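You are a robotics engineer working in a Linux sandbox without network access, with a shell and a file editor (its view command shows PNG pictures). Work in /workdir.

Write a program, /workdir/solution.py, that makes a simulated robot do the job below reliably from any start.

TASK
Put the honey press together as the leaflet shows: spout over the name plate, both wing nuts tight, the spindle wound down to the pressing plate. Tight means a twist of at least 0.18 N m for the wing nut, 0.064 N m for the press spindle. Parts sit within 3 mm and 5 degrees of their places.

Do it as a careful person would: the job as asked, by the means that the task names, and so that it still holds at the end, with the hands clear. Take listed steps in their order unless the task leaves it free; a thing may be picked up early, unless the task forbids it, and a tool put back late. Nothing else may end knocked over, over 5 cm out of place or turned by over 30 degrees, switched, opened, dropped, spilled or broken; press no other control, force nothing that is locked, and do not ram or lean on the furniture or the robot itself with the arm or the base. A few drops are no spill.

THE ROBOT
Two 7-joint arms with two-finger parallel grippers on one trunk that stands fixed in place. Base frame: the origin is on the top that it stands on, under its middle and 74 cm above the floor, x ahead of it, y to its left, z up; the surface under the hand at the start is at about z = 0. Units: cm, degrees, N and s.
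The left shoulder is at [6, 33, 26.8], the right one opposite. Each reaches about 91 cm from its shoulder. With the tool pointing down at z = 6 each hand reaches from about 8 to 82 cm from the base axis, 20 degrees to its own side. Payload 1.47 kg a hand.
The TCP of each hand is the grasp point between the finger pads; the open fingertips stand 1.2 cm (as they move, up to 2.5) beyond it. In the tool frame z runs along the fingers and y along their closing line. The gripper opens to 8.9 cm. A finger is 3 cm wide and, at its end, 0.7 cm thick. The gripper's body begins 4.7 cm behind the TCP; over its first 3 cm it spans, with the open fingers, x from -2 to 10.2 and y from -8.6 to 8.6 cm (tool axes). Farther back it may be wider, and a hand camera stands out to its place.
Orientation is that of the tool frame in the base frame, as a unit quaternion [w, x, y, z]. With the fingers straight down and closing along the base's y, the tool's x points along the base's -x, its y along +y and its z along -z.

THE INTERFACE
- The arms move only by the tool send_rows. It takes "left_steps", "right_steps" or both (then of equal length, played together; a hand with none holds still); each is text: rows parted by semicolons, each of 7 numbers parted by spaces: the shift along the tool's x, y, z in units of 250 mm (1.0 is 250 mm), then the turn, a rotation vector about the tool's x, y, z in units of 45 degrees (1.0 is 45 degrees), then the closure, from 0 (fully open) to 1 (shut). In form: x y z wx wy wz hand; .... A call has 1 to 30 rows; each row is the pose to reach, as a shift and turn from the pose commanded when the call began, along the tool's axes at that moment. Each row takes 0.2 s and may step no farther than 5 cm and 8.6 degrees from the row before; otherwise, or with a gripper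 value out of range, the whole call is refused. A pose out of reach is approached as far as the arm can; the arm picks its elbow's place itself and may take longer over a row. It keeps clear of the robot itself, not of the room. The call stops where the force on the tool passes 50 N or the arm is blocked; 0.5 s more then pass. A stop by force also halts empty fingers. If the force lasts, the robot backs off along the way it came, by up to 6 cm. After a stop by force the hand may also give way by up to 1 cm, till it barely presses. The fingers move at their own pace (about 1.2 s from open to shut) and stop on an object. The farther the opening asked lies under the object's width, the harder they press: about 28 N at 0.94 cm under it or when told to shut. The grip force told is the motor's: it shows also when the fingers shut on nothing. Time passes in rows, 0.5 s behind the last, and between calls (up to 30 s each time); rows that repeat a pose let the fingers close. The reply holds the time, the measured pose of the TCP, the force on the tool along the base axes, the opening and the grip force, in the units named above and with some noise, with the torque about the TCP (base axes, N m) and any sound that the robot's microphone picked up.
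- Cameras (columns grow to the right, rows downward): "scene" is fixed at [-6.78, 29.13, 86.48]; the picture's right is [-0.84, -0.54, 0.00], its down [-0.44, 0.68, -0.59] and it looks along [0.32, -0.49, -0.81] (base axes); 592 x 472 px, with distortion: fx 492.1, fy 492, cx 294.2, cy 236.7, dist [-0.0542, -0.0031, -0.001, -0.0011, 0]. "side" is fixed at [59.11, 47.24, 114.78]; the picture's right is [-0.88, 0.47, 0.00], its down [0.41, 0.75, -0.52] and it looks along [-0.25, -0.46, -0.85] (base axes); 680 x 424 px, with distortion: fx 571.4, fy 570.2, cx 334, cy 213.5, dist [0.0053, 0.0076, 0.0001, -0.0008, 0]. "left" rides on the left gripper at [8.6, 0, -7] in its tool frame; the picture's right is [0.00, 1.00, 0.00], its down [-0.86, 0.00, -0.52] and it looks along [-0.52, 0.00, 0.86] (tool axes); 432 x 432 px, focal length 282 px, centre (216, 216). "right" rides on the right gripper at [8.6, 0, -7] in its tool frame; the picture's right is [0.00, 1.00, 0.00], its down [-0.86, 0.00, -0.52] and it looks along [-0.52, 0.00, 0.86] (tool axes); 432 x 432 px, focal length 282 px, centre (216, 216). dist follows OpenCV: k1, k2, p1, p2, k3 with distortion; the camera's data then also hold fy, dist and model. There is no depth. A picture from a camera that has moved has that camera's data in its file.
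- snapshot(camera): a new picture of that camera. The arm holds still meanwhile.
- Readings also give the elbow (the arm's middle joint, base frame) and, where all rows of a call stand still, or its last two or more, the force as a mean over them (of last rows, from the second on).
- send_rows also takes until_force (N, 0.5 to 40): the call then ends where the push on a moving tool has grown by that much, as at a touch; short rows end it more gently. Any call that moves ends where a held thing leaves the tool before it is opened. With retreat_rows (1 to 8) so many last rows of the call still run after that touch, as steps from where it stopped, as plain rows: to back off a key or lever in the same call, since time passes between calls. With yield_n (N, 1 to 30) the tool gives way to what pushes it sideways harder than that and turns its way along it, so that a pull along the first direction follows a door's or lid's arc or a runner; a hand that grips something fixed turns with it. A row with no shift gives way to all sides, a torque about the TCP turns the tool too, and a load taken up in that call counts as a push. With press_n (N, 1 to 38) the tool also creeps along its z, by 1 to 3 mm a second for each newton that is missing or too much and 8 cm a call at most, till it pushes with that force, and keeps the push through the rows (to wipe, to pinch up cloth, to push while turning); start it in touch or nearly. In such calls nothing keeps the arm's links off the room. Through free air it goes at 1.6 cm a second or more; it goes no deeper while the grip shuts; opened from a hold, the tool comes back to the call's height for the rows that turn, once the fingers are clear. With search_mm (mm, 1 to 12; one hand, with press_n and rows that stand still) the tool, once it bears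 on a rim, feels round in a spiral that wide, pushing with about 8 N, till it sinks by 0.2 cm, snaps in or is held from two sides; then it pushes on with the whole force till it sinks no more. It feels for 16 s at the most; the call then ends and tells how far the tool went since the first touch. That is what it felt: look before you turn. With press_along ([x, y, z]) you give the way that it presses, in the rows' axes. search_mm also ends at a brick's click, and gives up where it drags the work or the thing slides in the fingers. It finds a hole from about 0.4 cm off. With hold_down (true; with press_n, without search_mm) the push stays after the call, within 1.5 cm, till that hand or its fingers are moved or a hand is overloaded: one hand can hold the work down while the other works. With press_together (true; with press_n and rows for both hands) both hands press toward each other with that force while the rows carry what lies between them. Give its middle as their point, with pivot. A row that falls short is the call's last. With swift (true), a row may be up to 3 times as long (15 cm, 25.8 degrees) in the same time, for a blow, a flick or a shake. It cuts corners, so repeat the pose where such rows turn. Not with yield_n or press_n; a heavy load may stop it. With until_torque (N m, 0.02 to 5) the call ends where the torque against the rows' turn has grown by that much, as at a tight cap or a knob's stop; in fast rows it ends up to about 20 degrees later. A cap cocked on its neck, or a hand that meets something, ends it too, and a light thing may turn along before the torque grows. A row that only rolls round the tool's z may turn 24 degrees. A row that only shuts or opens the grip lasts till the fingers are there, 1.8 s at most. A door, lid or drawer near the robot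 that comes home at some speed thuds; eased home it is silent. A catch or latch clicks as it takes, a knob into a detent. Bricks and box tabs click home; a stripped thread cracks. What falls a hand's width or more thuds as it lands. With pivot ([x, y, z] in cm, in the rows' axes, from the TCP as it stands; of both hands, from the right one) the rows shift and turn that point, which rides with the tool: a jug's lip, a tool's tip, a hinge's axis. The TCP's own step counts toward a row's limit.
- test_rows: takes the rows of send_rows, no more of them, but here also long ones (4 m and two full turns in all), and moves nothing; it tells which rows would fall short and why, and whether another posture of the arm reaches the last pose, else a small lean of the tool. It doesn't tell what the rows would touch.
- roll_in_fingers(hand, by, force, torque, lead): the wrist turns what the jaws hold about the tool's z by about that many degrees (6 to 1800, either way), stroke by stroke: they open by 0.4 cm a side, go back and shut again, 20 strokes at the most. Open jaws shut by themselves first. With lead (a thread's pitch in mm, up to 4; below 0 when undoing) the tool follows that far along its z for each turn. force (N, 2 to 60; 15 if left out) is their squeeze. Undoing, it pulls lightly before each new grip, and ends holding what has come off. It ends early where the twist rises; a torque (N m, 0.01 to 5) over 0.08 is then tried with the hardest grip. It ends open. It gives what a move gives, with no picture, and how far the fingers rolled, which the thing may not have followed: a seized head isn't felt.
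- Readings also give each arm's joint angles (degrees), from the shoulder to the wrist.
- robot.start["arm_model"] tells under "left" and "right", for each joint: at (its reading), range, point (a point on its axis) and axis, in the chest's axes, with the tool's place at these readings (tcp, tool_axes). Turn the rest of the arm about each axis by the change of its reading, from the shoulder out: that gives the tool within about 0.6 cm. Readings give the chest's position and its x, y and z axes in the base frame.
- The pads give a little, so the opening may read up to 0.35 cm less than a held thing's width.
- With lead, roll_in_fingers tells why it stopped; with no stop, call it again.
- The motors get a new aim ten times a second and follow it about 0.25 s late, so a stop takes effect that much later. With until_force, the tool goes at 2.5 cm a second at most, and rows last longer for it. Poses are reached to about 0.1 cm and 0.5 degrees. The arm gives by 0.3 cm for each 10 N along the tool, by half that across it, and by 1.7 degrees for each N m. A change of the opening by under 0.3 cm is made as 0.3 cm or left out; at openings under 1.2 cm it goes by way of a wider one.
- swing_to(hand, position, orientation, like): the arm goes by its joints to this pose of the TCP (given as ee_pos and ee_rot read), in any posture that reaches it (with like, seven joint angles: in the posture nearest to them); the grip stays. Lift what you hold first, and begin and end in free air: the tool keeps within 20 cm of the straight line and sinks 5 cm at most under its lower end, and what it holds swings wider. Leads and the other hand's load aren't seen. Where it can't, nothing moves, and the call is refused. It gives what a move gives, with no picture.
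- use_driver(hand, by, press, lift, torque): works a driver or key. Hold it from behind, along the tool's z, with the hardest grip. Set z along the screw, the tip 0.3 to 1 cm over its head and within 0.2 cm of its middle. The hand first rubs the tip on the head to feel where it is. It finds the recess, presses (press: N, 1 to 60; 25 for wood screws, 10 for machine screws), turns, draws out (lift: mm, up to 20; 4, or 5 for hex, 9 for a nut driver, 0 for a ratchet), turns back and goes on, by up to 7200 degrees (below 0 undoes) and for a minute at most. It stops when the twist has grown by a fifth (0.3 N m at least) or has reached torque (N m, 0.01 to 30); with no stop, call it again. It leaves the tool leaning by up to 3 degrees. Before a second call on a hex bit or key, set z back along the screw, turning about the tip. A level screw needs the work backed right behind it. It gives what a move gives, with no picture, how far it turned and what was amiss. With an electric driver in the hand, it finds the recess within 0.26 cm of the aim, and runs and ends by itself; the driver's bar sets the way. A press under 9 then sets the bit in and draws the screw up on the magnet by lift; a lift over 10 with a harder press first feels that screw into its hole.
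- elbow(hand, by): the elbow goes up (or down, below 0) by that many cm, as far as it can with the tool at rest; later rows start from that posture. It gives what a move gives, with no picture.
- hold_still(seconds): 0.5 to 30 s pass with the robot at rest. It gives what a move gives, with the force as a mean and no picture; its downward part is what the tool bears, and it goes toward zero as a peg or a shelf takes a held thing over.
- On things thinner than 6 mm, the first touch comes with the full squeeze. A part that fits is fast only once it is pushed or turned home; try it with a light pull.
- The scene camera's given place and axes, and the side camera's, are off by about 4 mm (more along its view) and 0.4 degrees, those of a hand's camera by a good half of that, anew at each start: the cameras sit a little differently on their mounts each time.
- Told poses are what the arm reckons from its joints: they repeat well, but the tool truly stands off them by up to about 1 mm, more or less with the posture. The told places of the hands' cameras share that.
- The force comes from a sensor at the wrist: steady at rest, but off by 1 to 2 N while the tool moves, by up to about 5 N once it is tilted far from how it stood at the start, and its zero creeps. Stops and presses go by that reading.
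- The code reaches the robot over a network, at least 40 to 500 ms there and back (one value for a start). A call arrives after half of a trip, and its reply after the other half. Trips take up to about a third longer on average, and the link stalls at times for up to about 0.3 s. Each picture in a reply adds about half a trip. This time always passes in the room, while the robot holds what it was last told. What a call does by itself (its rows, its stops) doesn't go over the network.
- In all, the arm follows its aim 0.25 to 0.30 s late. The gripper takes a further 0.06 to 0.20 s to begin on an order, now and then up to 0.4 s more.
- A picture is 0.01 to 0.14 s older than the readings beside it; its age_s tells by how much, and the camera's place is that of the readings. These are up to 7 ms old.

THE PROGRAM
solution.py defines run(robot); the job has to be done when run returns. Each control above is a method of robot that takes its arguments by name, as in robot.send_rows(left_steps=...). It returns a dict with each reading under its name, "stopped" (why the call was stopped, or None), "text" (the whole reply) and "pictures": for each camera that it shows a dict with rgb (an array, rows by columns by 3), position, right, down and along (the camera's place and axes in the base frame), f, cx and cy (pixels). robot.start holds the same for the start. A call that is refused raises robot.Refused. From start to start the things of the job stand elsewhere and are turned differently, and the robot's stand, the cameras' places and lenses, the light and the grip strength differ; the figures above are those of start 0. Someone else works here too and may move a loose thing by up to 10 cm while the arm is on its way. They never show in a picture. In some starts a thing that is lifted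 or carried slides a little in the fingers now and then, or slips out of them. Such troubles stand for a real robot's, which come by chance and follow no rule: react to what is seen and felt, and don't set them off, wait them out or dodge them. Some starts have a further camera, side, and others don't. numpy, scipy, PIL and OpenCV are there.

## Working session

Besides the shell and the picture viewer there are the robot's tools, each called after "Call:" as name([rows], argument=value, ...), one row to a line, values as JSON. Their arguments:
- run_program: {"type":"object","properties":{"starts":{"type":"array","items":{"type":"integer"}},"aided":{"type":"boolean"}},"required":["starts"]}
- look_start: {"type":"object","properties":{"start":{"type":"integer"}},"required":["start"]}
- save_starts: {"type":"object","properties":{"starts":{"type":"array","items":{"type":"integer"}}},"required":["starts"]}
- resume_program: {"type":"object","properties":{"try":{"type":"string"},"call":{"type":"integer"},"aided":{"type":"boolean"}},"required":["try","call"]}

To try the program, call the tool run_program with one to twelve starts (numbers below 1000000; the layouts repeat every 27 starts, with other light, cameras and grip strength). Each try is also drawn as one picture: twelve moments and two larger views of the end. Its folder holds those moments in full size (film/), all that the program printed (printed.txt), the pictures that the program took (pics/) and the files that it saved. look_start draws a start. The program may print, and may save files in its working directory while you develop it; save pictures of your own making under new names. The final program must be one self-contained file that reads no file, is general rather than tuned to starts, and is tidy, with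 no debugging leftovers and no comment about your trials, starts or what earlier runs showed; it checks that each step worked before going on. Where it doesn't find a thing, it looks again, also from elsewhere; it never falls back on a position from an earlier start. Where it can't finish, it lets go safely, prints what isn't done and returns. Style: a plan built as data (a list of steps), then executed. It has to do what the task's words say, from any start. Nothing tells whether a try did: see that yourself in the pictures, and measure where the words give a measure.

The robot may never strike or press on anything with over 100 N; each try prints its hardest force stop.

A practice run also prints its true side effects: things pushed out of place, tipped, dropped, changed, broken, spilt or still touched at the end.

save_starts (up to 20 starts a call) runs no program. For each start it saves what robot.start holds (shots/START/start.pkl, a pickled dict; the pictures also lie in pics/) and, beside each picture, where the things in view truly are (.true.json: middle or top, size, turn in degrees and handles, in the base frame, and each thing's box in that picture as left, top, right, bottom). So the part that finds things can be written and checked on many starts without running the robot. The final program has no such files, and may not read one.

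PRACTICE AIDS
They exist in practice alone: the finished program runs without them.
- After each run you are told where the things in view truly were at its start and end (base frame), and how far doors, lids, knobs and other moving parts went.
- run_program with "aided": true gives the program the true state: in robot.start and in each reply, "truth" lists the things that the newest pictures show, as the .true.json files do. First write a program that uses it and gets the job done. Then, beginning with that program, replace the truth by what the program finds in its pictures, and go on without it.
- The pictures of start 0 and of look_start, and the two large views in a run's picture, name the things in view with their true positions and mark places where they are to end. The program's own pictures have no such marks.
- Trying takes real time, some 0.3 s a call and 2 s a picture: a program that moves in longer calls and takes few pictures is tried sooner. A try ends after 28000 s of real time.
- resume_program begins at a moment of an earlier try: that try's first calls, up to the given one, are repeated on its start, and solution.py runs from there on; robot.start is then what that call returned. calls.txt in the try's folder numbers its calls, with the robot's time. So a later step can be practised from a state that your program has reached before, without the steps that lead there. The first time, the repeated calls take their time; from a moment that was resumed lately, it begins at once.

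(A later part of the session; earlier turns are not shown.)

```bash
cd /workdir; cat src/10_geom.py src/20_parts.py
```

```text
"""Assembles the honey press as its leaflet shows.

The hand cameras find the parts, whose models are fitted to the edges in the pictures. A model
of the arms chooses grips and postures that keep clear of the room. The job is the list PLAN at
the end of this file; every step is checked by a look, or by the twist felt, before the next.
Lengths are in cm, angles in degrees, poses are 4 x 4 matrices in the base frame.
"""
import contextlib
import copy
import itertools
import math
from dataclasses import dataclass, replace

import cv2
import numpy as np
from scipy import ndimage
from scipy.sparse.csgraph import dijkstra
from scipy.spatial.transform import Rotation


class Setback(Exception):
    """A step did not work out this time and may be tried again."""


# ---------------------------------------------------------------------------- poses

def pose(position=(0, 0, 0), axes=None):
    T = np.eye(4)
    T[:3, 3] = position
    if axes is not None:
        T[:3, :3] = axes
    return T


def shift(x=0.0, y=0.0, z=0.0):
    return pose((x, y, z))


def turn(axis, angle):
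    return pose(axes=Rotation.from_euler(axis, angle, degrees=True).as_matrix())


def nudge(v):
    """The pose given by a shift v[:3] and a rotation vector v[3:6]."""
    return pose(v[:3], cv2.Rodrigues(np.radians(np.array(v[3:6], float)))[0])


def inverse(T):
    return pose(-T[:3, :3].T @ T[:3, 3], T[:3, :3].T)


def apply(T, points):
    return points @ T[:3, :3].T + T[:3, 3]


def difference(A, B):
    """The shift and rotation vector that lead from A to B, along A's axes."""
    D = inverse(A) @ B
    return np.r_[D[:3, 3], Rotation.from_matrix(D[:3, :3]).as_rotvec(degrees=True)]


def apart(A, B):
    """Distance and angle between two poses."""
    v = difference(A, B)
    return np.linalg.norm(v[:3]), np.linalg.norm(v[3:])


def heading(T):
    """The direction of a pose's x axis, seen from above."""
    return math.degrees(math.atan2(T[1, 0], T[0, 0]))


def lean(T):
    """The angle between a pose's z axis and the vertical."""
    return math.degrees(math.acos(np.clip(T[2, 2], -1, 1)))


def wrap(angle, period=360):
    return (angle + period / 2) % period - period / 2


def unit(v):
    return v / np.maximum(np.linalg.norm(v, axis=-1, keepdims=True), 1e-9)


def standing(x, y, z=0.0, yaw=0.0):
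    return shift(x, y, z) @ turn('z', yaw)


def levelled(T, z):
    return standing(*T[:2, 3], z, heading(T))


def circle(radius, count):
    angles = np.linspace(0, 2 * np.pi, count, endpoint=False)
    return radius * np.c_[np.cos(angles), np.sin(angles)]


DOWN = turn('y', 180)


# ---------------------------------------------------------------------------- solids

class Solid:
    """A convex prism or a tube along its own z. It serves for clearance, sight and edges.

    Its colour is the one seen from above. Without foot, the edges at its lower end do not show.
    """

    def __init__(self, span, outline=None, radius=None, bore=0.0, at=None, colour=None, foot=True):
        self.span, self.radius, self.bore, self.colour, self.foot = span, radius, bore, colour, foot
        self.outline = None if outline is None else np.array(outline, float)
        self.normals = np.array([[0, 0, -1.0], [0, 0, 1.0]])
        self.offsets = np.array([-span[0], span[1]], float)
        if outline is not None:
            side = np.roll(self.outline, -1, 0) - self.outline
            out = unit(np.c_[side[:, 1], -side[:, 0]])
            out *= np.sign(np.sum(out * (self.outline - self.outline.mean(0)), 1))[:, None]
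            self.normals = np.r_[self.normals, np.c_[out, np.zeros(len(out))]]
            self.offsets = np.r_[self.offsets, np.sum(out * self.outline, 1)]
        self.at = np.eye(4)
        self.corners = np.array([(x, y, z) for x, y in (circle(radius, 16) if outline is None else outline) for z in span])
        self.move(self.at if at is None else at)

    def move(self, T):
        self.at, self.corners = T @ self.at, apply(T, self.corners)
        self.bounds = np.array([self.corners.min(0), self.corners.max(0)])
        return self

    def placed(self, T):
        return copy.copy(self).move(T)

    def distance(self, points):
        """Signed distance of points from the surface; never too large."""
        local = self.at[:3, :3].T @ (points.reshape(-1, 3) - self.at[:3, 3]).T
        along = np.maximum(self.span[0] - local[2], local[2] - self.span[1])
        if self.outline is None:
            across = np.sqrt(local[0] ** 2 + local[1] ** 2)
            across = np.maximum(across - self.radius, self.bore - across if self.bore else -np.inf)
        else:
            across = (self.normals[2:] @ local - self.offsets[2:, None]).max(0)
        outside = np.sqrt(np.maximum(along, 0) ** 2 + np.maximum(across, 0) ** 2)
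        return (outside + np.minimum(np.maximum(along, across), 0)).reshape(points.shape[:-1])

    def hides(self, eye, points):
        """Which of the points the solid hides from the eye."""
        back = inverse(self.at)
        eye = apply(back, eye)
        ray = apply(back, points) - eye
        slope = ray @ self.normals.T
        t = (self.offsets - 0.01 - self.normals @ eye) / np.where(np.abs(slope) < 1e-9, 1e-9, slope)
        enter = np.where(slope <= -1e-9, t, 0).max(1)
        leave = np.where(slope > -1e-9, t, 1).min(1)
        hollow = 0
        if self.outline is None:
            a, b = np.sum(ray[:, :2] ** 2, 1) + 1e-12, ray[:, :2] @ eye[:2]

            def chord(radius):
                half = np.sqrt(np.maximum(b * b - a * (eye[:2] @ eye[:2] - radius ** 2), 0))
                return np.maximum(enter, (-b - half) / a), np.minimum(leave, (half - b) / a)

            enter, leave = chord(self.radius - 0.02)
            if self.bore:
                first, last = chord(self.bore + 0.02)
                hollow = np.maximum(last - first, 0)
        return (leave - enter - hollow) * np.linalg.norm(ray, axis=1) > 0.01

    def edges(self, eye, step):
        """Points on the edges and on the contour seen from the eye, and their tangents."""
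        lines, points, tangents = [], [], []
        ends = self.span if self.foot else self.span[1:]
        ex, ey, _ = apply(inverse(self.at), eye)
        if self.outline is None:
            for radius, z in itertools.product({self.radius, self.bore} - {0}, ends):
                x, y = circle(1, max(12, int(2 * np.pi * radius / step))).T
                points.append(np.c_[radius * x, radius * y, np.full(len(x), z)])
                tangents.append(np.c_[-y, x, 0 * x])
            if math.hypot(ex, ey) > self.radius:
                for side in (-1, 1):
                    a = math.atan2(ey, ex) + side * math.acos(self.radius / math.hypot(ex, ey))
                    lines.append([(self.radius * math.cos(a), self.radius * math.sin(a), z) for z in self.span])
        else:
            facing = self.normals[2:, :2] @ (ex, ey) > self.offsets[2:]
            sharp = (facing != np.roll(facing, 1)) | (len(facing) == 4)
            for a, b, shows in zip(self.outline, np.roll(self.outline, -1, 0), sharp):
                lines += [[(*a, z), (*b, z)] for z in ends] + [[(*a, z) for z in self.span]] * int(shows)
        for a, b in np.array(lines, float).reshape(-1, 2, 3):
            count = int(np.linalg.norm(b - a) / step + 0.5)
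            points.append(a + (b - a) * ((np.arange(count) + 0.5) / max(count, 1))[:, None])
            tangents.append(np.tile(unit(b - a), (count, 1)))
        return apply(self.at, np.concatenate(points)), np.concatenate(tangents) @ self.at[:3, :3].T


def box(xs, ys, zs, **more):
    return Solid(zs, [(xs[0], ys[0]), (xs[1], ys[0]), (xs[1], ys[1]), (xs[0], ys[1])], **more)


def tube(radius, span, bore=0.0, **more):
    return Solid(span, radius=radius, bore=bore, **more)


def placed(solids, T):
    return [solid.placed(T) for solid in solids]


def concealed(eye, points, solids):
    """Which of the points some solid hides from the eye."""
    hidden = np.zeros(len(points), bool)
    line = np.linspace(eye, points.mean(0), 12)
    slack = np.linalg.norm(line[1] - line[0]) + np.linspace(0, np.linalg.norm(points - line[-1], axis=1).max(), 12)
    for solid in solids:
        if np.any(solid.distance(line) < slack):
            hidden |= solid.hides(eye, points)
    return hidden


# ---------------------------------------------------------------------------- the parts
# Each part has its origin in the middle of its underside, with z up as it ends up in the press.
# The frame's name plate faces its -x; the pan's spout lies along its x.

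POST = 7.8            # from the middle of the frame to each post
BASE_TOP = 1.8
SHOULDER = 13.5       # where the cross bar rests on the posts
STUD_TOP = 16.0
PAN_FLOOR = 0.4
COMB_TOP = 5.2
BAR_TOP = 1.6
BUSH_TOP = 2.4
PLATE_TOP = 4.8
SPINDLE_TOP = 9.2
KNOB_BOTTOM = 7.6
WING = [(0.8, 0.18), (1.7, 0.65), (2.0, 1.9), (1.73, 2.18), (1.25, 2.18), (0.8, 1.3)]
KNOB = [(2.46 * math.cos(a), 2.46 * math.sin(a)) for lobe in range(0, 360, 60) for a in np.radians([lobe - 7, lobe + 7])]

SHAPES = {
    'frame': [box((-6.69, 6.69), (-9.95, 9.95), (0.65, 1.63), colour='red'),
              tube(6.47, (BASE_TOP, 2.28), 6.06, foot=False)]
    + [tube(radius, span, at=shift(y=y)) for y in (-POST, POST)
       for radius, span in ((0.72, (BASE_TOP, SHOULDER)), (0.37, (SHOULDER, 15.92)))],
    'pan': [tube(5.82, (0, 3), 5.53, colour='grey', foot=False), tube(4.73, (PAN_FLOOR, 1.08), 4.52, foot=False),
            tube(0.55, (5.8, 8.8), at=shift(z=1.0) @ turn('y', 90))],
    'basket': [tube(4.3, (0, 8), 4.04, colour='yellow', foot=False), tube(4.04, (0, 5.25), foot=False)],
    'plate': [tube(3.93, (0, 0.7), colour='grey', foot=False), tube(1.1, (0.7, 4.78))],
    'bar': [box((-9.69, 9.69), (-1.49, 1.49), (0, 1.57), colour='red'), tube(1.37, (BAR_TOP, BUSH_TOP), 0.76)]
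    + [tube(0.44, (1.56, 1.58), at=shift(x), foot=False) for x in (-POST, POST)],
    'nut': [tube(0.89, (0, 1.2), 0.42, colour='amber')]
    + [Solid((-0.16, 0.16), WING, at=turn('z', a) @ turn('x', 90), colour='amber') for a in (0, 180)],
    'spindle': [Solid((KNOB_BOTTOM, 9.1), KNOB, colour='black'), tube(0.57, (0.85, KNOB_BOTTOM), colour='grey'),
                tube(0.4, (0, 0.85))],
    'rest': [box((-7, 7), (-2.2, 2.2), (0, 0.77), colour='wood'), tube(1.7, (0.8, 4), 0.63)]
    + [tube(0.25, (0.8, 1.7), at=shift(x)) for x in (-5, 5)],
    'leaflet': [Solid((-21, 21), [(-9.6, 0), (9.6, 0), (8.75, 26.2)], at=turn('x', 90), colour='other')],
}


@dataclass
class Lie:
    """A way for a thing to lie about: its pose, the turn after which it looks the same (0 if it is
    round), and how far it may stray from that pose along and about its own axes."""
    at: np.ndarray
    period: float
    leeway: tuple = (0.8, 0.8, 0.05, 0.3, 0.3, 5)
    colour: str = None      # what it shows from above, if that is not its usual colour


LIES = {
    'frame': [Lie(shift(), 180)],
    'leaflet': [Lie(turn('z', -30), 60, (2, 2, 0.05, 0.1, 0.5, 4))],
    'rest': [Lie(shift(), 180)],
    'basket': [Lie(shift(), 0), Lie(shift(0, 4, 4.3) @ turn('x', 90), 360, (0.8, 0.05, 0.8, 0.3, 6, 0), 'grey')],
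    'pan': [Lie(shift(), 0)],
    'plate': [Lie(shift(), 0)],
    'bar': [Lie(shift(), 180), Lie(shift(0, 0.8, 1.5) @ turn('x', 90), 360, (0.8, 0.05, 0.8, 0.3, 5, 0.3))],
    'spindle': [Lie(shift(z=0.8), 60, (0.8, 0.8, 0.2, 2, 2, 15))]
    + [Lie(shift(0, 5, 0.45) @ turn('x', 73) @ turn('z', roll), 360, (0.8, 0.4, 0.8, 5, 8, 12)) for roll in (0, 30)],
    'nut': [Lie(shift(z=0.6), 180, (0.5, 0.5, 0.6, 2, 2, 15)),
            Lie(shift(0, 1.1, 1.1) @ turn('x', 90), 360, (0.5, 0.5, 0.5, 4, 15, 8))],
}
```

```bash
cd /workdir; cat src/30_kin.py
```

```text
# ---------------------------------------------------------------------------- model of the arms

LINKS = np.array([[0, 0, 0], [0, 0, 0], [0, 0, 29.3], [5.25, 0, 0], [-7.75, 0, 34.25], [0, 0, 0],
                  [-7.6, 0, 9.7], [0, 0, 14.98]])
CAMERA = shift(8.585, 0, -7.008) @ turn('y', -31.13) @ turn('z', 90)
WIDEST = 8.88
# link, one end, other end, radius: of the right arm; the left one is its mirror image
CAPSULES = [(0, (0, -1.5, 0), (0, 5, 0), 5.3),
            (1, (0, 8, 0), (0, 8, 12), 4.8), (1, (0, 5, 12.5), (0, 0, 12.5), 5.0), (1, (0, 0, 16), (0, 0, 19), 4.7),
            (2, (0, 0, -7), (4, 0, -2), 4.7), (2, (5.25, 1, 0), (5.25, -5, 0), 4.9),
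            (3, (0, -7.5, 0), (-7.75, -7.5, 9), 4.3), (3, (-7.75, -4, 9.5), (-7.75, 0, 9.5), 4.6),
            (3, (-7.75, 0, 13), (-7.75, 0, 18), 4.3),
            (4, (0, -1, -14), (0, -6, -7), 3.7), (4, (0, -6.3, -3.5), (0, -6.3, 0), 3.7),
            (5, (0, -3, 0), (0, 1.5, 0), 4.2), (5, (-4, 0, 0), (-7.6, 0, -1), 4.2), (5, (-7.6, 0, 2), (-7.6, 0, 9), 4.1)]
MAST = [((0, 0, 0), (0, 0, 5), 5.0), ((7, 0, 8), (-11, 0, 10), 3.5), ((0.5, 0, 10), (-16.5, 0, 70), 2.4),
        ((-15, 0, 76), (-11, 0, 83), 7.0)]
# margins to the room: of the links, the hand's body, the fingers and the travelling hand; to the robot itself
LINK_MARGIN, HAND_MARGIN, FINGER_MARGIN, TRAVEL_MARGIN, SELF_MARGIN = 1.8, 0.7, 0.08, 2.2, 1.0


def beads(a, b, radius, gap=3.5):
    """Spheres (x, y, z, radius) that fill a capsule."""
    count = 1 + math.ceil(math.dist(a, b) / gap)
    return np.c_[np.linspace(a, b, count), np.full(count, radius)]


def fingertip(opening):
    """How far the fingertips stand beyond the TCP."""
    return math.sqrt(5.5 ** 2 - (opening / 2 - 0.89) ** 2) - 3.0


def finger_spheres(opening):
    y, z = opening / 2, fingertip(opening)
    side = [(x, y + 0.35, z - back, 0.35) for x in np.linspace(-1.2, 1.2, 5) for back in (0.35, 0.95)]
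    side += [(x, y + 0.6, z - back, 0.6) for x in (-0.95, 0, 0.95) for back in (1.5, 2.5, 3.5)]
    return np.array([(x, s * y, z, r) for x, y, z, r in side for s in (-1, 1)])


def hand_spheres(opening):
    y, z = opening / 2, fingertip(opening)
    a = math.radians(40.2) - math.asin((y - 0.89) / 5.5)
    knuckle = (3.5 + 4.4 * math.cos(a) - 2.4 * math.sin(a), -9.1 + 4.4 * math.sin(a) + 2.4 * math.cos(a))
    side = [(0, y + 1.3, z - 5, 1.4), (0, (y + 1.3 + knuckle[0]) / 2, (z - 5 + knuckle[1]) / 2, 1.4),
            (0, *knuckle, 1.3), (0, 1.2, -6.7, 2.1), (0, 3.6, -6.7, 2.1), (1.3, 4.7, -5.5, 0.8),
            (-1.3, 4.7, -5.5, 0.8), (0, 2.7, -9.5, 2.9), (0, 1.2, -12.5, 3.9), (0, 4.8, -16.5, 1.3)]
    middle = [(8.7, 0, -8.3, 2.8), (5.3, 0, -11, 1.4), (-4, 0, -10, 2.6), (-4, 0, -13, 2.6), (0, 0, -9, 3.0)]
    return np.array([(x, s * y, z, r) for x, y, z, r in side for s in (-1, 1)] + middle)


def hand_solids(opening):
    """What of the hand gets in the way of its camera."""
    y, z = opening / 2, fingertip(opening)
    return [box((-1.6, 1.6), sorted((s * (y - 0.08), s * (y + thick))), span) for s in (-1, 1)
            for thick, span in ((0.85, (z - 1, z + 0.1)), (1.35, (z - 4.3, z - 0.7)), (4.5, (-8, z - 4)))]


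def carried(frames, spheres):
    """The spheres' middles for each of many poses."""
    return (frames[:, :3, :3] @ spheres[:, :3].T + frames[:, :3, 3:]).transpose(0, 2, 1)


def room_gap(middles, radii, solids):
    """For each set of spheres, its least distance from the solids that are near."""
    gap = np.full(len(middles), np.inf)
    low, high = np.array([solid.bounds for solid in solids]).transpose(1, 0, 2)[..., None]
    near = np.maximum(middles.min(1).T - high, low - middles.max(1).T).max(1) < radii.max() + 3
    for solid, sets in zip(solids, near):
        if sets.any():
            gap[sets] = np.minimum(gap[sets], (solid.distance(middles[sets]) - radii).min(1))
    return gap


def sphere_gap(middles, radii, others, other_radii):
    """For each set of spheres, its least distance from the other spheres that are near."""
    others = np.broadcast_to(others, (len(middles), *others.shape[-2:]))
    outside = np.maximum(middles.min(1, keepdims=True) - others, others - middles.max(1, keepdims=True)).clip(0)
    sets, near = np.nonzero(np.linalg.norm(outside, axis=2) < other_radii + radii.max() + 3)
    between = middles[sets] - others[sets, near, None]
    gap = np.full(len(middles), np.inf)
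    np.minimum.at(gap, sets, (np.sqrt(np.einsum('ijk,ijk->ij', between, between)) - radii).min(1) - other_radii[near])
    return gap


class Room:
    """What an arm must keep clear of: solids, the table first, and spheres of the robot's other parts.

    A hand that travels has a load, which may be empty, and keeps a wider margin.
    """

    def __init__(self, solids, robot, openings, load=None):
        self.solids, self.robot, self.travel = solids, robot, load is not None
        self.body = np.concatenate([hand_spheres(w) for w in openings] + [load] * self.travel)
        self.fingers = np.concatenate([finger_spheres(w) for w in openings])
        self.hand = np.r_[self.body, self.fingers[::3]]

    def hand_gap(self, tools):
        """Clearance of the hand and its load at many tool poses."""
        spheres, margin = (self.hand, TRAVEL_MARGIN) if self.travel else (self.body, HAND_MARGIN)
        middles = carried(tools, spheres)
        gaps = [room_gap(middles, spheres[:, 3] + margin, self.solids),
                sphere_gap(middles, spheres[:, 3] + SELF_MARGIN, self.robot[:, :3], self.robot[:, 3])]
        if not self.travel:
            middles, radii = carried(tools, self.fingers), self.fingers[:, 3] + FINGER_MARGIN
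            table = room_gap(middles, radii - 0.25, self.solids[:1])    # the fingertips may touch it
            gaps += [4 * room_gap(middles, radii, self.solids[1:]), np.where(table < 0, table, np.inf)]
        return np.min(gaps, 0)

    def route_gap(self, corners, step):
        """The hand's least clearance along each of many routes, given by their corner poses."""
        return self.hand_gap(sampled(corners, step).reshape(-1, 4, 4)).reshape(len(corners), -1).min(1)


class Chain:
    """Kinematics and shape of one arm. Its methods take many postures at once."""

    def __init__(self, model, chest):
        self.shoulder = np.array(model['point'][0]) + chest
        mirror = math.copysign(1, model['axis'][0][2])
        self.signs = np.array([mirror, 1, mirror, 1, mirror, 1, mirror])
        self.limits = np.array(model['range'], float).T
        self.spheres = [np.concatenate([beads(a, b, r) for k, a, b, r in CAPSULES if k == link]) * [1, mirror, 1, 1]
                        for link in range(6)]
        x, y, z = self.shoulder
        self.column = np.r_[beads((x, y, 2), (x, y, z - 5), 4.8), [(x, y, -1, 6.6)]]
        self.starts = self.random_postures(200)

    def random_postures(self, count):
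        return np.random.default_rng(1).uniform([-110, -70, -90, 50, -150, 10, -170],
                                                [130, 50, 90, 150, 150, 130, 170], (count, 7))

    def frames(self, q):
        """The frames of the seven links and of the tool."""
        angles = np.radians(np.atleast_2d(q) * self.signs)
        T = np.tile(pose(self.shoulder), (len(angles), 1, 1))
        frames = np.empty((len(angles), 8, 4, 4))
        for k, (c, s) in enumerate(zip(np.cos(angles).T[:, :, None], np.sin(angles).T[:, :, None])):
            T[:, :3, 3] += T[:, :3, :3] @ LINKS[k]
            i, j = (2, 0) if k % 2 else (0, 1)
            T[:, :3, i], T[:, :3, j] = c * T[:, :3, i] + s * T[:, :3, j], c * T[:, :3, j] - s * T[:, :3, i]
            frames[:, k] = T
        frames[:, 7] = T @ (pose(LINKS[7]) @ turn('z', 180))
        return frames

    def jacobian(self, frames):
        """The transposed Jacobians, with 20 cm counted as one radian."""
        axes = np.stack([frames[:, j, :3, 2 - j % 2] for j in range(7)], 1) * self.signs[:, None]
        return np.concatenate([np.cross(axes, frames[:, 7:, :3, 3] - frames[:, :7, :3, 3]) / 20, axes], 2)

    def steadiness(self, q):
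        """Below 0 for postures so near to a singular one that the elbow's way cannot be foreseen."""
        J = self.jacobian(self.frames(q))
        return 12 * (np.sqrt(np.abs(np.linalg.eigvalsh(J.transpose(0, 2, 1) @ J)[:, 0])) - 0.2)

    def track(self, q, goals, rounds, damping=1e-4):
        """Goes to the goals with the least joint motion, as the robot does. Gives the miss too."""
        for k in range(rounds + 1):
            frames = self.frames(q)
            tool = frames[:, 7]
            spin = Rotation.from_matrix(goals[:, :3, :3] @ tool[:, :3, :3].transpose(0, 2, 1)).as_rotvec()
            error = np.c_[(goals[:, :3, 3] - tool[:, :3, 3]) / 20, spin]
            if k == rounds:
                return q, 20 * np.linalg.norm(error, axis=1)
            J = self.jacobian(frames)
            step = (J @ np.linalg.solve(J.transpose(0, 2, 1) @ J + damping * np.eye(6), error[..., None]))[..., 0]
            q = q + np.degrees(step / np.maximum(1, np.abs(step).max(1, keepdims=True) / 0.6))

    def body(self, q, opening):
        """All spheres of the arm in one posture."""
        frames = self.frames(q)[0]
        groups = list(zip(frames, self.spheres)) + [(frames[7], hand_spheres(opening)),
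                                                    (frames[7], finger_spheres(opening)[::5])]
        return np.concatenate([np.c_[apply(T, s[:, :3]), s[:, 3]] for T, s in groups])

    def clearance(self, q, room):
        """By how much each posture keeps its margins; below 0 it does not."""
        frames = self.frames(q)
        links = [(carried(frames[:, k], s), s[:, 3]) for k, s in enumerate(self.spheres)]
        links.append((carried(frames[:, 7], room.hand), room.hand[:, 3]))

        def group(*which):
            return np.concatenate([links[k][0] for k in which], 1), np.concatenate([links[k][1] for k in which])

        arm, radii = group(1, 2, 3, 4, 5)
        gaps = [room.hand_gap(frames[:, 7]), room_gap(arm, radii + LINK_MARGIN, room.solids),
                sphere_gap(arm, radii + SELF_MARGIN, room.robot[:, :3], room.robot[:, 3]),
                sphere_gap(*group(3, 4, 5, 6), self.column[:, :3], self.column[:, 3] + SELF_MARGIN),
                sphere_gap(*group(4, 5, 6), *group(0, 1)) - SELF_MARGIN,
                sphere_gap(*group(6), *group(2, 3)) - SELF_MARGIN,
                np.minimum(q - self.limits[0] - 8, self.limits[1] - 8 - q).min(1) / 8,
                (q[:, 3] - 35) / 8]
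        return np.min(gaps, 0)

    def follow(self, q, tools, room):
        """Runs each posture along its row of tool poses; gives the last posture and least clearance."""
        q, gap = q.copy(), np.full(len(q), np.inf)
        for k in range(tools.shape[1]):
            alive = np.flatnonzero(gap > -1)
            if not len(alive):
                break
            q[alive], miss = self.track(q[alive], tools[alive, k], 2)
            gap[alive] = np.min([gap[alive], np.where(miss < 0.1, self.steadiness(q[alive]), -9),
                                 self.clearance(q[alive], room)], 0)
        return q, gap

    def way(self, start, goal, room, tilt=180):
        """Postures between which the joints may move in straight lines from start to goal."""
        ends = np.array([start, goal])
        end_gaps = np.minimum(self.clearance(ends, room), 1.0) - 0.15
        pointing = self.frames(ends)[:, 7, :3, 2]
        upright = np.cos(min(np.pi, np.arccos(np.clip(-pointing[:, 2].max(), -1, 1)) + np.radians(tilt)))

        def free(q):
            away = np.abs(q[:, None] - ends).max(2)
            need = np.minimum(end_gaps + np.maximum(away - 6, 0) / 15, 1.0).min(1)
            return (self.clearance(q, room) >= need) & (-self.frames(q)[:, 7, 2, 2] >= upright)

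        def line(a, b):
            return np.linspace(a, b, 2 + int(np.max(np.abs(b - a) * [2, 2, 2, 2, 1, 1, 0.6]) / 5))

        if free(line(start, goal)).all():
            return [goal]
        rng = np.random.default_rng(2)
        for spread in (1.0, 2.0):
            nodes = start + (goal - start) * rng.uniform(-0.2, 1.2, (500, 1)).clip(0, 1) \
                + rng.normal(0, spread, (500, 7)) * rng.uniform(4, 20, (500, 1))
            nodes = np.r_[ends, nodes[free(nodes) & (self.steadiness(nodes) > 0)][:160]]
            lengths = np.linalg.norm((nodes[:, None] - nodes) * [1, 1, 1, 1, 0.7, 0.7, 0.4], axis=2) + 15
            checked = set()
            for _ in range(500):
                cost, before = dijkstra(lengths, indices=0, return_predecessors=True)
                if not np.isfinite(cost[1]):
                    break
                path = [1]
                while path[0]:
                    path.insert(0, before[path[0]])
                for a, b in zip(path, path[1:]):
                    if (a, b) not in checked and not free(line(nodes[a], nodes[b])).all():
                        lengths[a, b] = lengths[b, a] = 0
                        break
                    checked.add((a, b))
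                else:
                    return list(nodes[path[1:]])
        return None


def sampled(corners, step=2.5, angle=12):
    """Tool poses along many routes, each given by its corner poses."""
    corners = np.array(corners)
    tools = [corners[:, 0]]
    for A, B in zip(corners.transpose(1, 0, 2, 3), corners.transpose(1, 0, 2, 3)[1:]):
        move = B[:, :3, 3] - A[:, :3, 3]
        spin = Rotation.from_matrix(A[:, :3, :3].transpose(0, 2, 1) @ B[:, :3, :3]).as_rotvec(degrees=True)
        count = max(1, math.ceil(max(np.linalg.norm(move, axis=1).max() / step,
                                     np.linalg.norm(spin, axis=1).max() / angle)))
        for t in np.arange(1, count + 1) / count:
            T = A.copy()
            T[:, :3, 3] += t * move
            T[:, :3, :3] = A[:, :3, :3] @ Rotation.from_rotvec(t * spin, degrees=True).as_matrix()
            tools.append(T)
    return np.stack(tools, 1)


def crowding(gap):
    """The cost of little clearance."""
    return 3 * np.exp(-np.clip(gap, 0, 3))


@dataclass
class Route:
    """Tool poses to pass in straight lines, what they stand for, and the posture found for the first."""
    corners: list
    cost: float = 0.0
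    choice: object = None
    posture: np.ndarray = None
    straight: bool = False


def solve(chain, now, routes, room, travel, batch=20):
    """The routes that the arm can run, best first. The room 'travel' holds for the way there."""
    tools = sampled([route.corners for route in routes])
    gap = room.hand_gap(tools.reshape(-1, 4, 4)).reshape(len(routes), -1).min(1)
    gap = np.minimum(gap, travel.hand_gap(tools[:, 0]))
    here, room_now = chain.frames(now)[0, 7], chain.clearance(now[None], travel)[0]
    own = np.array([route.cost for route in routes])
    least = own + crowding(gap)
    turning = np.array([apart(here, T)[1] for T in tools[:, 0]])
    order = [k for k in np.argsort(least + turning / 300, kind='stable') if gap[k] >= 0]

    def rate(q, which, straight):
        _, gaps = chain.follow(q, tools[which], room)
        costs = own[which] + crowding(gaps) + 0.5 * (not straight) + np.abs(q - now) @ [1, 1, 1, 1, 1, 1, 0.3] / 250 \
            + np.maximum(np.abs(q) - [130, 55, 130, 155, 130, 130, 135], 0).sum(1) / 30 + 2.5 * (q[:, 5] < 0)
        return [Route(routes[k].corners, cost, routes[k].choice, posture, straight)
                for k, cost, posture, left in zip(which, costs, q, gaps) if left >= 0]

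    def settled(k, slack):
        return found and min(route.cost for route in found) < least[k] + slack

    found = []
    for first in range(0, len(order), batch):
        chosen = np.array(order[first:first + batch])
        if settled(chosen[0], 3):
            break
        q, gaps = chain.follow(np.tile(now, (len(chosen), 1)), sampled([[here, T] for T in tools[chosen, 0]])[:, 1:], travel)
        good = (gaps >= min(0.3, room_now - 0.1)) & (turning[chosen] < 150)
        found += rate(q[good], chosen[good], True)
        if settled(chosen[0], 1.3):
            break
        seeds = np.r_[[now], chain.starts[:800 // len(chosen)]]
        which = np.repeat(chosen, len(seeds))
        q, _ = chain.track(np.tile(seeds, (len(chosen), 1)), tools[which, 0], 14, 1e-2)
        q, miss = chain.track(wrap(q), tools[which, 0], 2)
        good = (miss < 0.05) & np.all((q > chain.limits[0]) & (q < chain.limits[1]), 1)
        found += rate(q[good], which[good], False)
    return sorted(found, key=lambda route: route.cost)
```

```bash
cd /workdir; cat src/40_vision.py src/45_find.py
```

```text
# ---------------------------------------------------------------------------- pictures

def pick_up(image, pixels):
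    """The image's values at an array of pixel places, which has three axes."""
    pixels = np.float32(pixels)
    return cv2.remap(image, pixels[..., 0], pixels[..., 1], cv2.INTER_LINEAR, borderMode=cv2.BORDER_REPLICATE)


def ramp(value, low, high):
    return np.clip((value - low) / (high - low), 0, 1)


def sort_colours(rgb):
    """How well each pixel matches each colour, judged against the green of the table."""
    red, green, blue = np.log(cv2.GaussianBlur(rgb, (0, 0), 0.8) + 8).transpose(2, 0, 1)
    a, b = red - green, blue - green
    greenish = (np.abs(a + b + 0.27) < 0.13) & (np.abs(a) < 0.25)
    a, b, light = (v - np.median(v[greenish] if greenish.any() else v) for v in (a, b, green))
    table = ramp(a + b, 0.14, 0.08) * ramp(b, -0.22, -0.12) * ramp(np.exp(red) - 8, 248, 238)
    grey = (1 - table) * ramp(a, 0.28, 0.2) * ramp(b, -0.1, -0.03)
    amber = ramp(b, -0.24, -0.4)
    wood = ramp(a, 0.14, 0.2) * ramp(b, -0.04, -0.1) * (1 - amber)
    return {'other': 1 - table, 'grey': grey, 'black': grey * ramp(light, -0.15, -0.45), 'amber': amber,
            'wood': wood, 'yellow': amber + wood, 'red': ramp(a, 0.2, 0.35) * ramp(b, -0.18, -0.08)}


def stencil(shape, outlines):
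    """A mask that is 1 within the hull of each set of pixel places."""
    mask = np.zeros(shape, np.uint8)
    for outline in outlines:
        cv2.fillConvexPoly(mask, cv2.convexHull(np.int32(np.clip(outline, -3000, 3000) * 16)), 1, shift=4)
    return mask


class View:
    """A picture from a hand camera, with the place that it was taken from."""

    def __init__(self, picture, arm):
        self.arm = arm
        self.rgb = np.float32(picture['rgb'])
        axes = Rotation.from_matrix(np.array([picture['right'], picture['down'], picture['along']]).T).as_matrix()
        self.told = pose(picture['position'], axes)
        self.tool = self.told @ inverse(CAMERA)
        self.focal, self.middle = picture['f'], np.array([picture['cx'], picture['cy']]) - 0.5
        self.size = np.array(self.rgb.shape[1::-1])
        smooth = cv2.GaussianBlur(self.rgb, (0, 0), 0.6)
        smooth /= np.median(smooth.reshape(-1, 3), 0).clip(70)
        self.contrast = smooth @ np.float32([[0.2, 0.9, 0.3], [0.3, -0.9, 0.3], [0.15, 0, -0.6]])
        self.grain = 1.2 * np.median(np.linalg.norm(np.diff(self.contrast, axis=0), axis=2))
        self.colours = sort_colours(self.rgb)
        self.hand = placed(hand_solids(arm.opening), self.tool)
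        self.clear = 1 - np.float32(stencil(self.rgb.shape[:2], [self.project(solid.corners) for solid in self.hand]))

    @property
    def camera(self):
        return self.told @ nudge(self.arm.mount)

    def pixels(self, points):
        """Where points given in the camera's frame show."""
        return self.focal * points[..., :2] / np.maximum(points[..., 2:], 0.5) + self.middle

    def project(self, points):
        return self.pixels(apply(inverse(self.camera), points))

    def inside(self, pixels, rim=2):
        return np.all((pixels > rim) & (pixels < self.size - 1 - rim), -1)

    def sees(self, points, others=()):
        """Which of the points are in the picture and not hidden."""
        seen = apply(inverse(self.camera), points)
        return self.inside(self.pixels(seen), 4) & (seen[:, 2] > 2) & ~concealed(self.camera[:3, 3], points, [*others, *self.hand])

    def outline(self, solids, T, others=(), step=5):
        """Visible edge points of solids at T (camera frame): in their frame, as pixels, their normals."""
        eye = inverse(T)[:3, 3]
        spacing = step * max(np.linalg.norm(eye), 8) / self.focal
        points, tangents = map(np.concatenate, zip(*[solid.edges(eye, spacing) for solid in solids]))
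        keep = self.sees(apply(self.camera @ T, points), others)
        for solid in solids:
            keep[keep] = ~solid.hides(eye, points[keep])
        pixels = self.pixels(apply(T, points[keep]))
        along = unit(self.pixels(apply(T, points[keep] + 0.01 * tangents[keep])) - pixels)
        return points[keep], pixels, along[:, ::-1] * [1, -1]

    def crossings(self, pixels, normals, reach):
        """The four clearest edges on each normal: how far off they lie, and how clear they are (0 to 1)."""
        steps = np.arange(-reach - 2, reach + 2.01, 0.5)
        line = pixels[:, None] + normals[:, None] * steps[:, None]
        aside = (normals[:, ::-1] * [1, -1])[:, None]
        profile = sum(pick_up(self.contrast, line + k * aside) for k in (-2, -1, 0, 1, 2)) / 5
        strength = np.linalg.norm(profile[:, 2:] - profile[:, :-2], axis=2)
        before, here, after = strength[:, :-2], strength[:, 1:-1], strength[:, 2:]
        offsets = steps[2:-2] + np.clip(0.25 * (before - after) / np.minimum(before - 2 * here + after, -1e-6), -0.5, 0.5)
        above = np.where((here >= before) & (here > after), np.maximum(here - self.grain, 0), 0)
        best = np.argsort(-above, 1)[:, :4]
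        above = np.take_along_axis(above, best, 1)
        return np.take_along_axis(offsets, best, 1), above / (above + 0.015 + 0.25 * above[:, :1])


@dataclass
class Fit:
    values: np.ndarray
    support: float      # how well the model's visible edges lie on edges of the pictures, 0 to 0.8
    count: int
    pose: np.ndarray = None
    score: float = 1.0  # how well the colours match, where they were looked at


def fit_edges(sights, leeway, reaches):
    """Finds the values that lay models on the edges of pictures.

    A sight is (view, solids, place, others): place(values) is the solids' pose in the camera's
    frame, and others may hide them. leeway tells how far from zero each value is likely to be.
    """
    leeway = np.array(leeway, float)
    values = np.zeros(len(leeway))
    for reach in reaches:
        found = []
        for view, solids, place, others in sights:
            points, pixels, normals = view.outline(solids, place(values), others)
            if len(points) > 3:
                moved = [view.pixels(apply(place(values + step), points)) - pixels for step in np.diag(leeway) * 1e-3]
                found.append((np.sum(np.array(moved) * normals, 2).T * 1e3, *view.crossings(pixels, normals, reach)))
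        if not found:
            return Fit(values, 0.0, 0)
        slope, offsets, clearness = map(np.concatenate, zip(*found))
        step = np.zeros(len(leeway))
        for scale in np.geomspace(reach * 0.6, max(0.6, reach * 0.2), 12):
            misses = offsets - (slope @ step)[:, None]
            belief = clearness * np.exp(-0.5 * (misses / scale) ** 2)
            weight = belief / (belief.sum(1, keepdims=True) + 0.25) / (2 * scale) ** 2
            matrix = slope.T @ (slope * weight.sum(1)[:, None]) + np.eye(len(leeway))
            step += 1.6 ** (scale > 1) * np.linalg.solve(matrix, slope.T @ np.sum(weight * misses, 1) - values / leeway - step)
        values = values + step * leeway
    support = np.mean(np.max(clearness * np.exp(-(misses / 1.2) ** 2), 1))
    return Fit(values, support, len(slope))


def fit_pose(views, solids, guess, leeway, reaches=(8, 4, 2), others=(), held=False):
    """Refines a pose, given in the base frame or, if held, in the tool's.

    leeway has six values: shifts and turns along the guess's own axes.
    """
    def sight(view):
        start = inverse(view.camera) @ (view.tool @ guess if held else guess)
        return view, solids, lambda values: start @ nudge(values), others

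    fit = fit_edges([sight(view) for view in views], np.maximum(leeway, 1e-4), reaches)
    fit.pose = guess @ nudge(fit.values)
    return fit


# ---------------------------------------------------------------------------- finding things

class Map:
    """A level grid on which several pictures are laid over each other. Known solids are left out."""

    def __init__(self, views, low, high, cell, known):
        self.views, self.low, self.cell, self.known = views, np.array(low), cell, known
        self.places = np.stack(np.meshgrid(*[np.arange(a, b, cell) for a, b in zip(low, high)]), -1)
        self.shape, self.sights = self.places.shape[:2], {}

    def sight(self, view, z):
        """Where the cells at height z show in a picture, and whether they do."""
        if (view, z) not in self.sights:
            eye = view.camera[:3, 3]
            points = apply(inverse(view.camera), np.dstack([self.places, np.full(self.shape, z)]))
            pixels = view.pixels(points)
            shadows = [eye[:2] + (c[:, :2] - eye[:2]) * (eye[2] - z) / (eye[2] - c[:, 2:].clip(z, eye[2] - 1))
                       for c in (solid.corners for solid in self.known) if c[:, 2].max() > z - 0.2]
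            hidden = stencil(self.shape, [(shadow - self.low) / self.cell for shadow in shadows])
            self.sights[view, z] = pixels, view.inside(pixels) * (points[..., 2] > 1) * (1 - hidden) * pick_up(view.clear, pixels)
        return self.sights[view, z]

    def layer(self, colour, z):
        """How well the cells at height z match a colour. One sight of the table rules out all 'other'."""
        sights = [self.sight(view, z) for view in self.views]
        match = np.array([pick_up(view.colours[colour], pixels) for view, (pixels, _) in zip(self.views, sights)])
        shows = np.array([shows for _, shows in sights])
        if colour == 'other':
            return np.float32(1 - np.max((1 - match) * shows, 0))
        return np.float32(np.sum(match * shows, 0) / (np.sum(shows, 0) + 0.05))

    def extent(self):
        """The corners of the table, as far as it shows."""
        table = ndimage.binary_opening(self.layer('other', 0) < 0.4, np.ones((5, 5)))
        labels, count = ndimage.label(table)
        if not count:
            raise Setback('the table is not in sight')
        places = self.places[labels == 1 + np.bincount(labels[table] - 1).argmax()]
        return places.min(0), places.max(0)

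    def clutter(self):
        """Tubes that cover the larger patches where something unknown hides the table."""
        shown = np.any([self.sight(view, 0)[1] > 0.5 for view in self.views], 0)
        hidden = ndimage.binary_closing((self.layer('other', 0) > 0.6) & shown, np.ones((3, 3)))
        sizes = cv2.distanceTransform(np.uint8(hidden), cv2.DIST_L2, 5) * self.cell
        tubes = []
        while sizes.max() > 2.3 and len(tubes) < 20:
            radius, middle = float(sizes.max()), self.places[np.unravel_index(sizes.argmax(), self.shape)]
            tubes.append(tube(radius + 0.7, (0, 15 if radius < 8 else 27), at=shift(*middle)))
            sizes[np.linalg.norm(self.places - middle, axis=2) < radius + 0.7] = 0
        return tubes

    def search(self, solids, lie, count):
        """The places where the pattern of these solids stands out best, as (score, pose)."""
        areas = {}
        for solid in placed(solids, lie.at):
            if solid.colour:
                areas.setdefault(lie.colour or solid.colour, []).append(solid.corners)
        levels = {colour: self.layer(colour, round(2 * np.percentile(np.concatenate(corners)[:, 2], 60)) / 2)
                  for colour, corners in areas.items()}
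        extent = np.hypot(*np.concatenate(sum(areas.values(), []))[:, :2].T).max()
        half = int((extent + 2) / self.cell)
        yaws = np.linspace(0, lie.period, math.ceil(lie.period / max(4, 30 / extent)) or 1, endpoint=False)
        scores = np.zeros((len(yaws), *self.shape), np.float32)
        for score, yaw in zip(scores, yaws):
            masks = {colour: stencil((2 * half + 1,) * 2, [apply(turn('z', yaw), c)[:, :2] / self.cell + half for c in corners])
                     for colour, corners in areas.items()}
            away = cv2.distanceTransform(1 - np.max(list(masks.values()), 0), cv2.DIST_L2, 5) * self.cell
            for colour, mask in masks.items():
                around = (away > 0.3) & (cv2.distanceTransform(1 - mask, cv2.DIST_L2, 5) * self.cell < 1.5)
                kernel = (mask - around * mask.sum() / max(around.sum(), 1)) / np.sum(list(masks.values()))
                score += cv2.filter2D(levels[colour], -1, np.float32(kernel), borderType=cv2.BORDER_REPLICATE)
        best = scores.max(0)
        peaks = np.argwhere((best == ndimage.maximum_filter(best, int(3 / self.cell))) & (best > 0.15))
        return [(best[i, j], standing(*self.places[i, j], 0, yaws[scores[:, i, j].argmax()]) @ lie.at)
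                for i, j in sorted(peaks, key=lambda peak: -best[tuple(peak)])[:count]]


def turned_to_spout(area, T):
    """The pan's pose, turned to where its spout shows."""
    guesses = [T @ turn('z', yaw) for yaw in range(0, 360, 4)]
    along = np.array([(x, y, 1.3) for y in (0, -1.2, 1.2) for x in (6.8, 7.4, 8.0, 8.5)])
    points = np.concatenate([apply(guess, along) for guess in guesses])
    shows = np.array([view.sees(points, area.known + [SHAPES['pan'][0].placed(T)]) for view in area.views])
    match = np.array([pick_up(view.colours['grey'], view.project(points)[None])[0] for view in area.views])
    grey = (np.sum(match * shows, 0) / (np.sum(shows, 0) + 0.05)).reshape(len(guesses), 3, -1).mean(2)
    return guesses[ndimage.uniform_filter1d(grey @ [1, -0.5, -0.5], 3, mode='wrap').argmax()]


def identify(area, kind, count=3):
    """The fits of a kind of thing on a map, best first."""
    fits = []
    for lie in LIES[kind]:
        for score, guess in area.search(SHAPES[kind], lie, count):
            fit = fit_pose(area.views, SHAPES[kind], guess, lie.leeway, others=area.known)
            if kind == 'pan':
                fit = fit_pose(area.views, SHAPES[kind], turned_to_spout(area, fit.pose), lie.leeway, others=area.known)
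            fit.score = score
            fits.append(fit)
    return sorted(fits, key=lambda fit: -fit.score * fit.support)


def propped(kind, T):
    """Poses near T in which a part leans one way or another, as when it rests on something."""
    corners = np.concatenate([solid.corners for solid in placed(SHAPES[kind], T)])
    middle, poses = corners.mean(0), []
    for azimuth, angle in itertools.product(range(0, 360, 45), (9, 20)):
        tip = shift(*middle) @ turn('z', azimuth) @ turn('x', angle) @ turn('z', -azimuth) @ shift(*-middle)
        poses.append(shift(z=corners[:, 2].min() - apply(tip, corners)[:, 2].min()) @ tip @ T)
    return poses


def overlaps(kind, T, solids):
    """Whether a part at T would take up much the same room as other solids."""
    points = apply(T, bulk(kind)[:, :3])
    return np.mean(np.min([solid.distance(points) for solid in solids], 0) < 0.15) > 0.4
```

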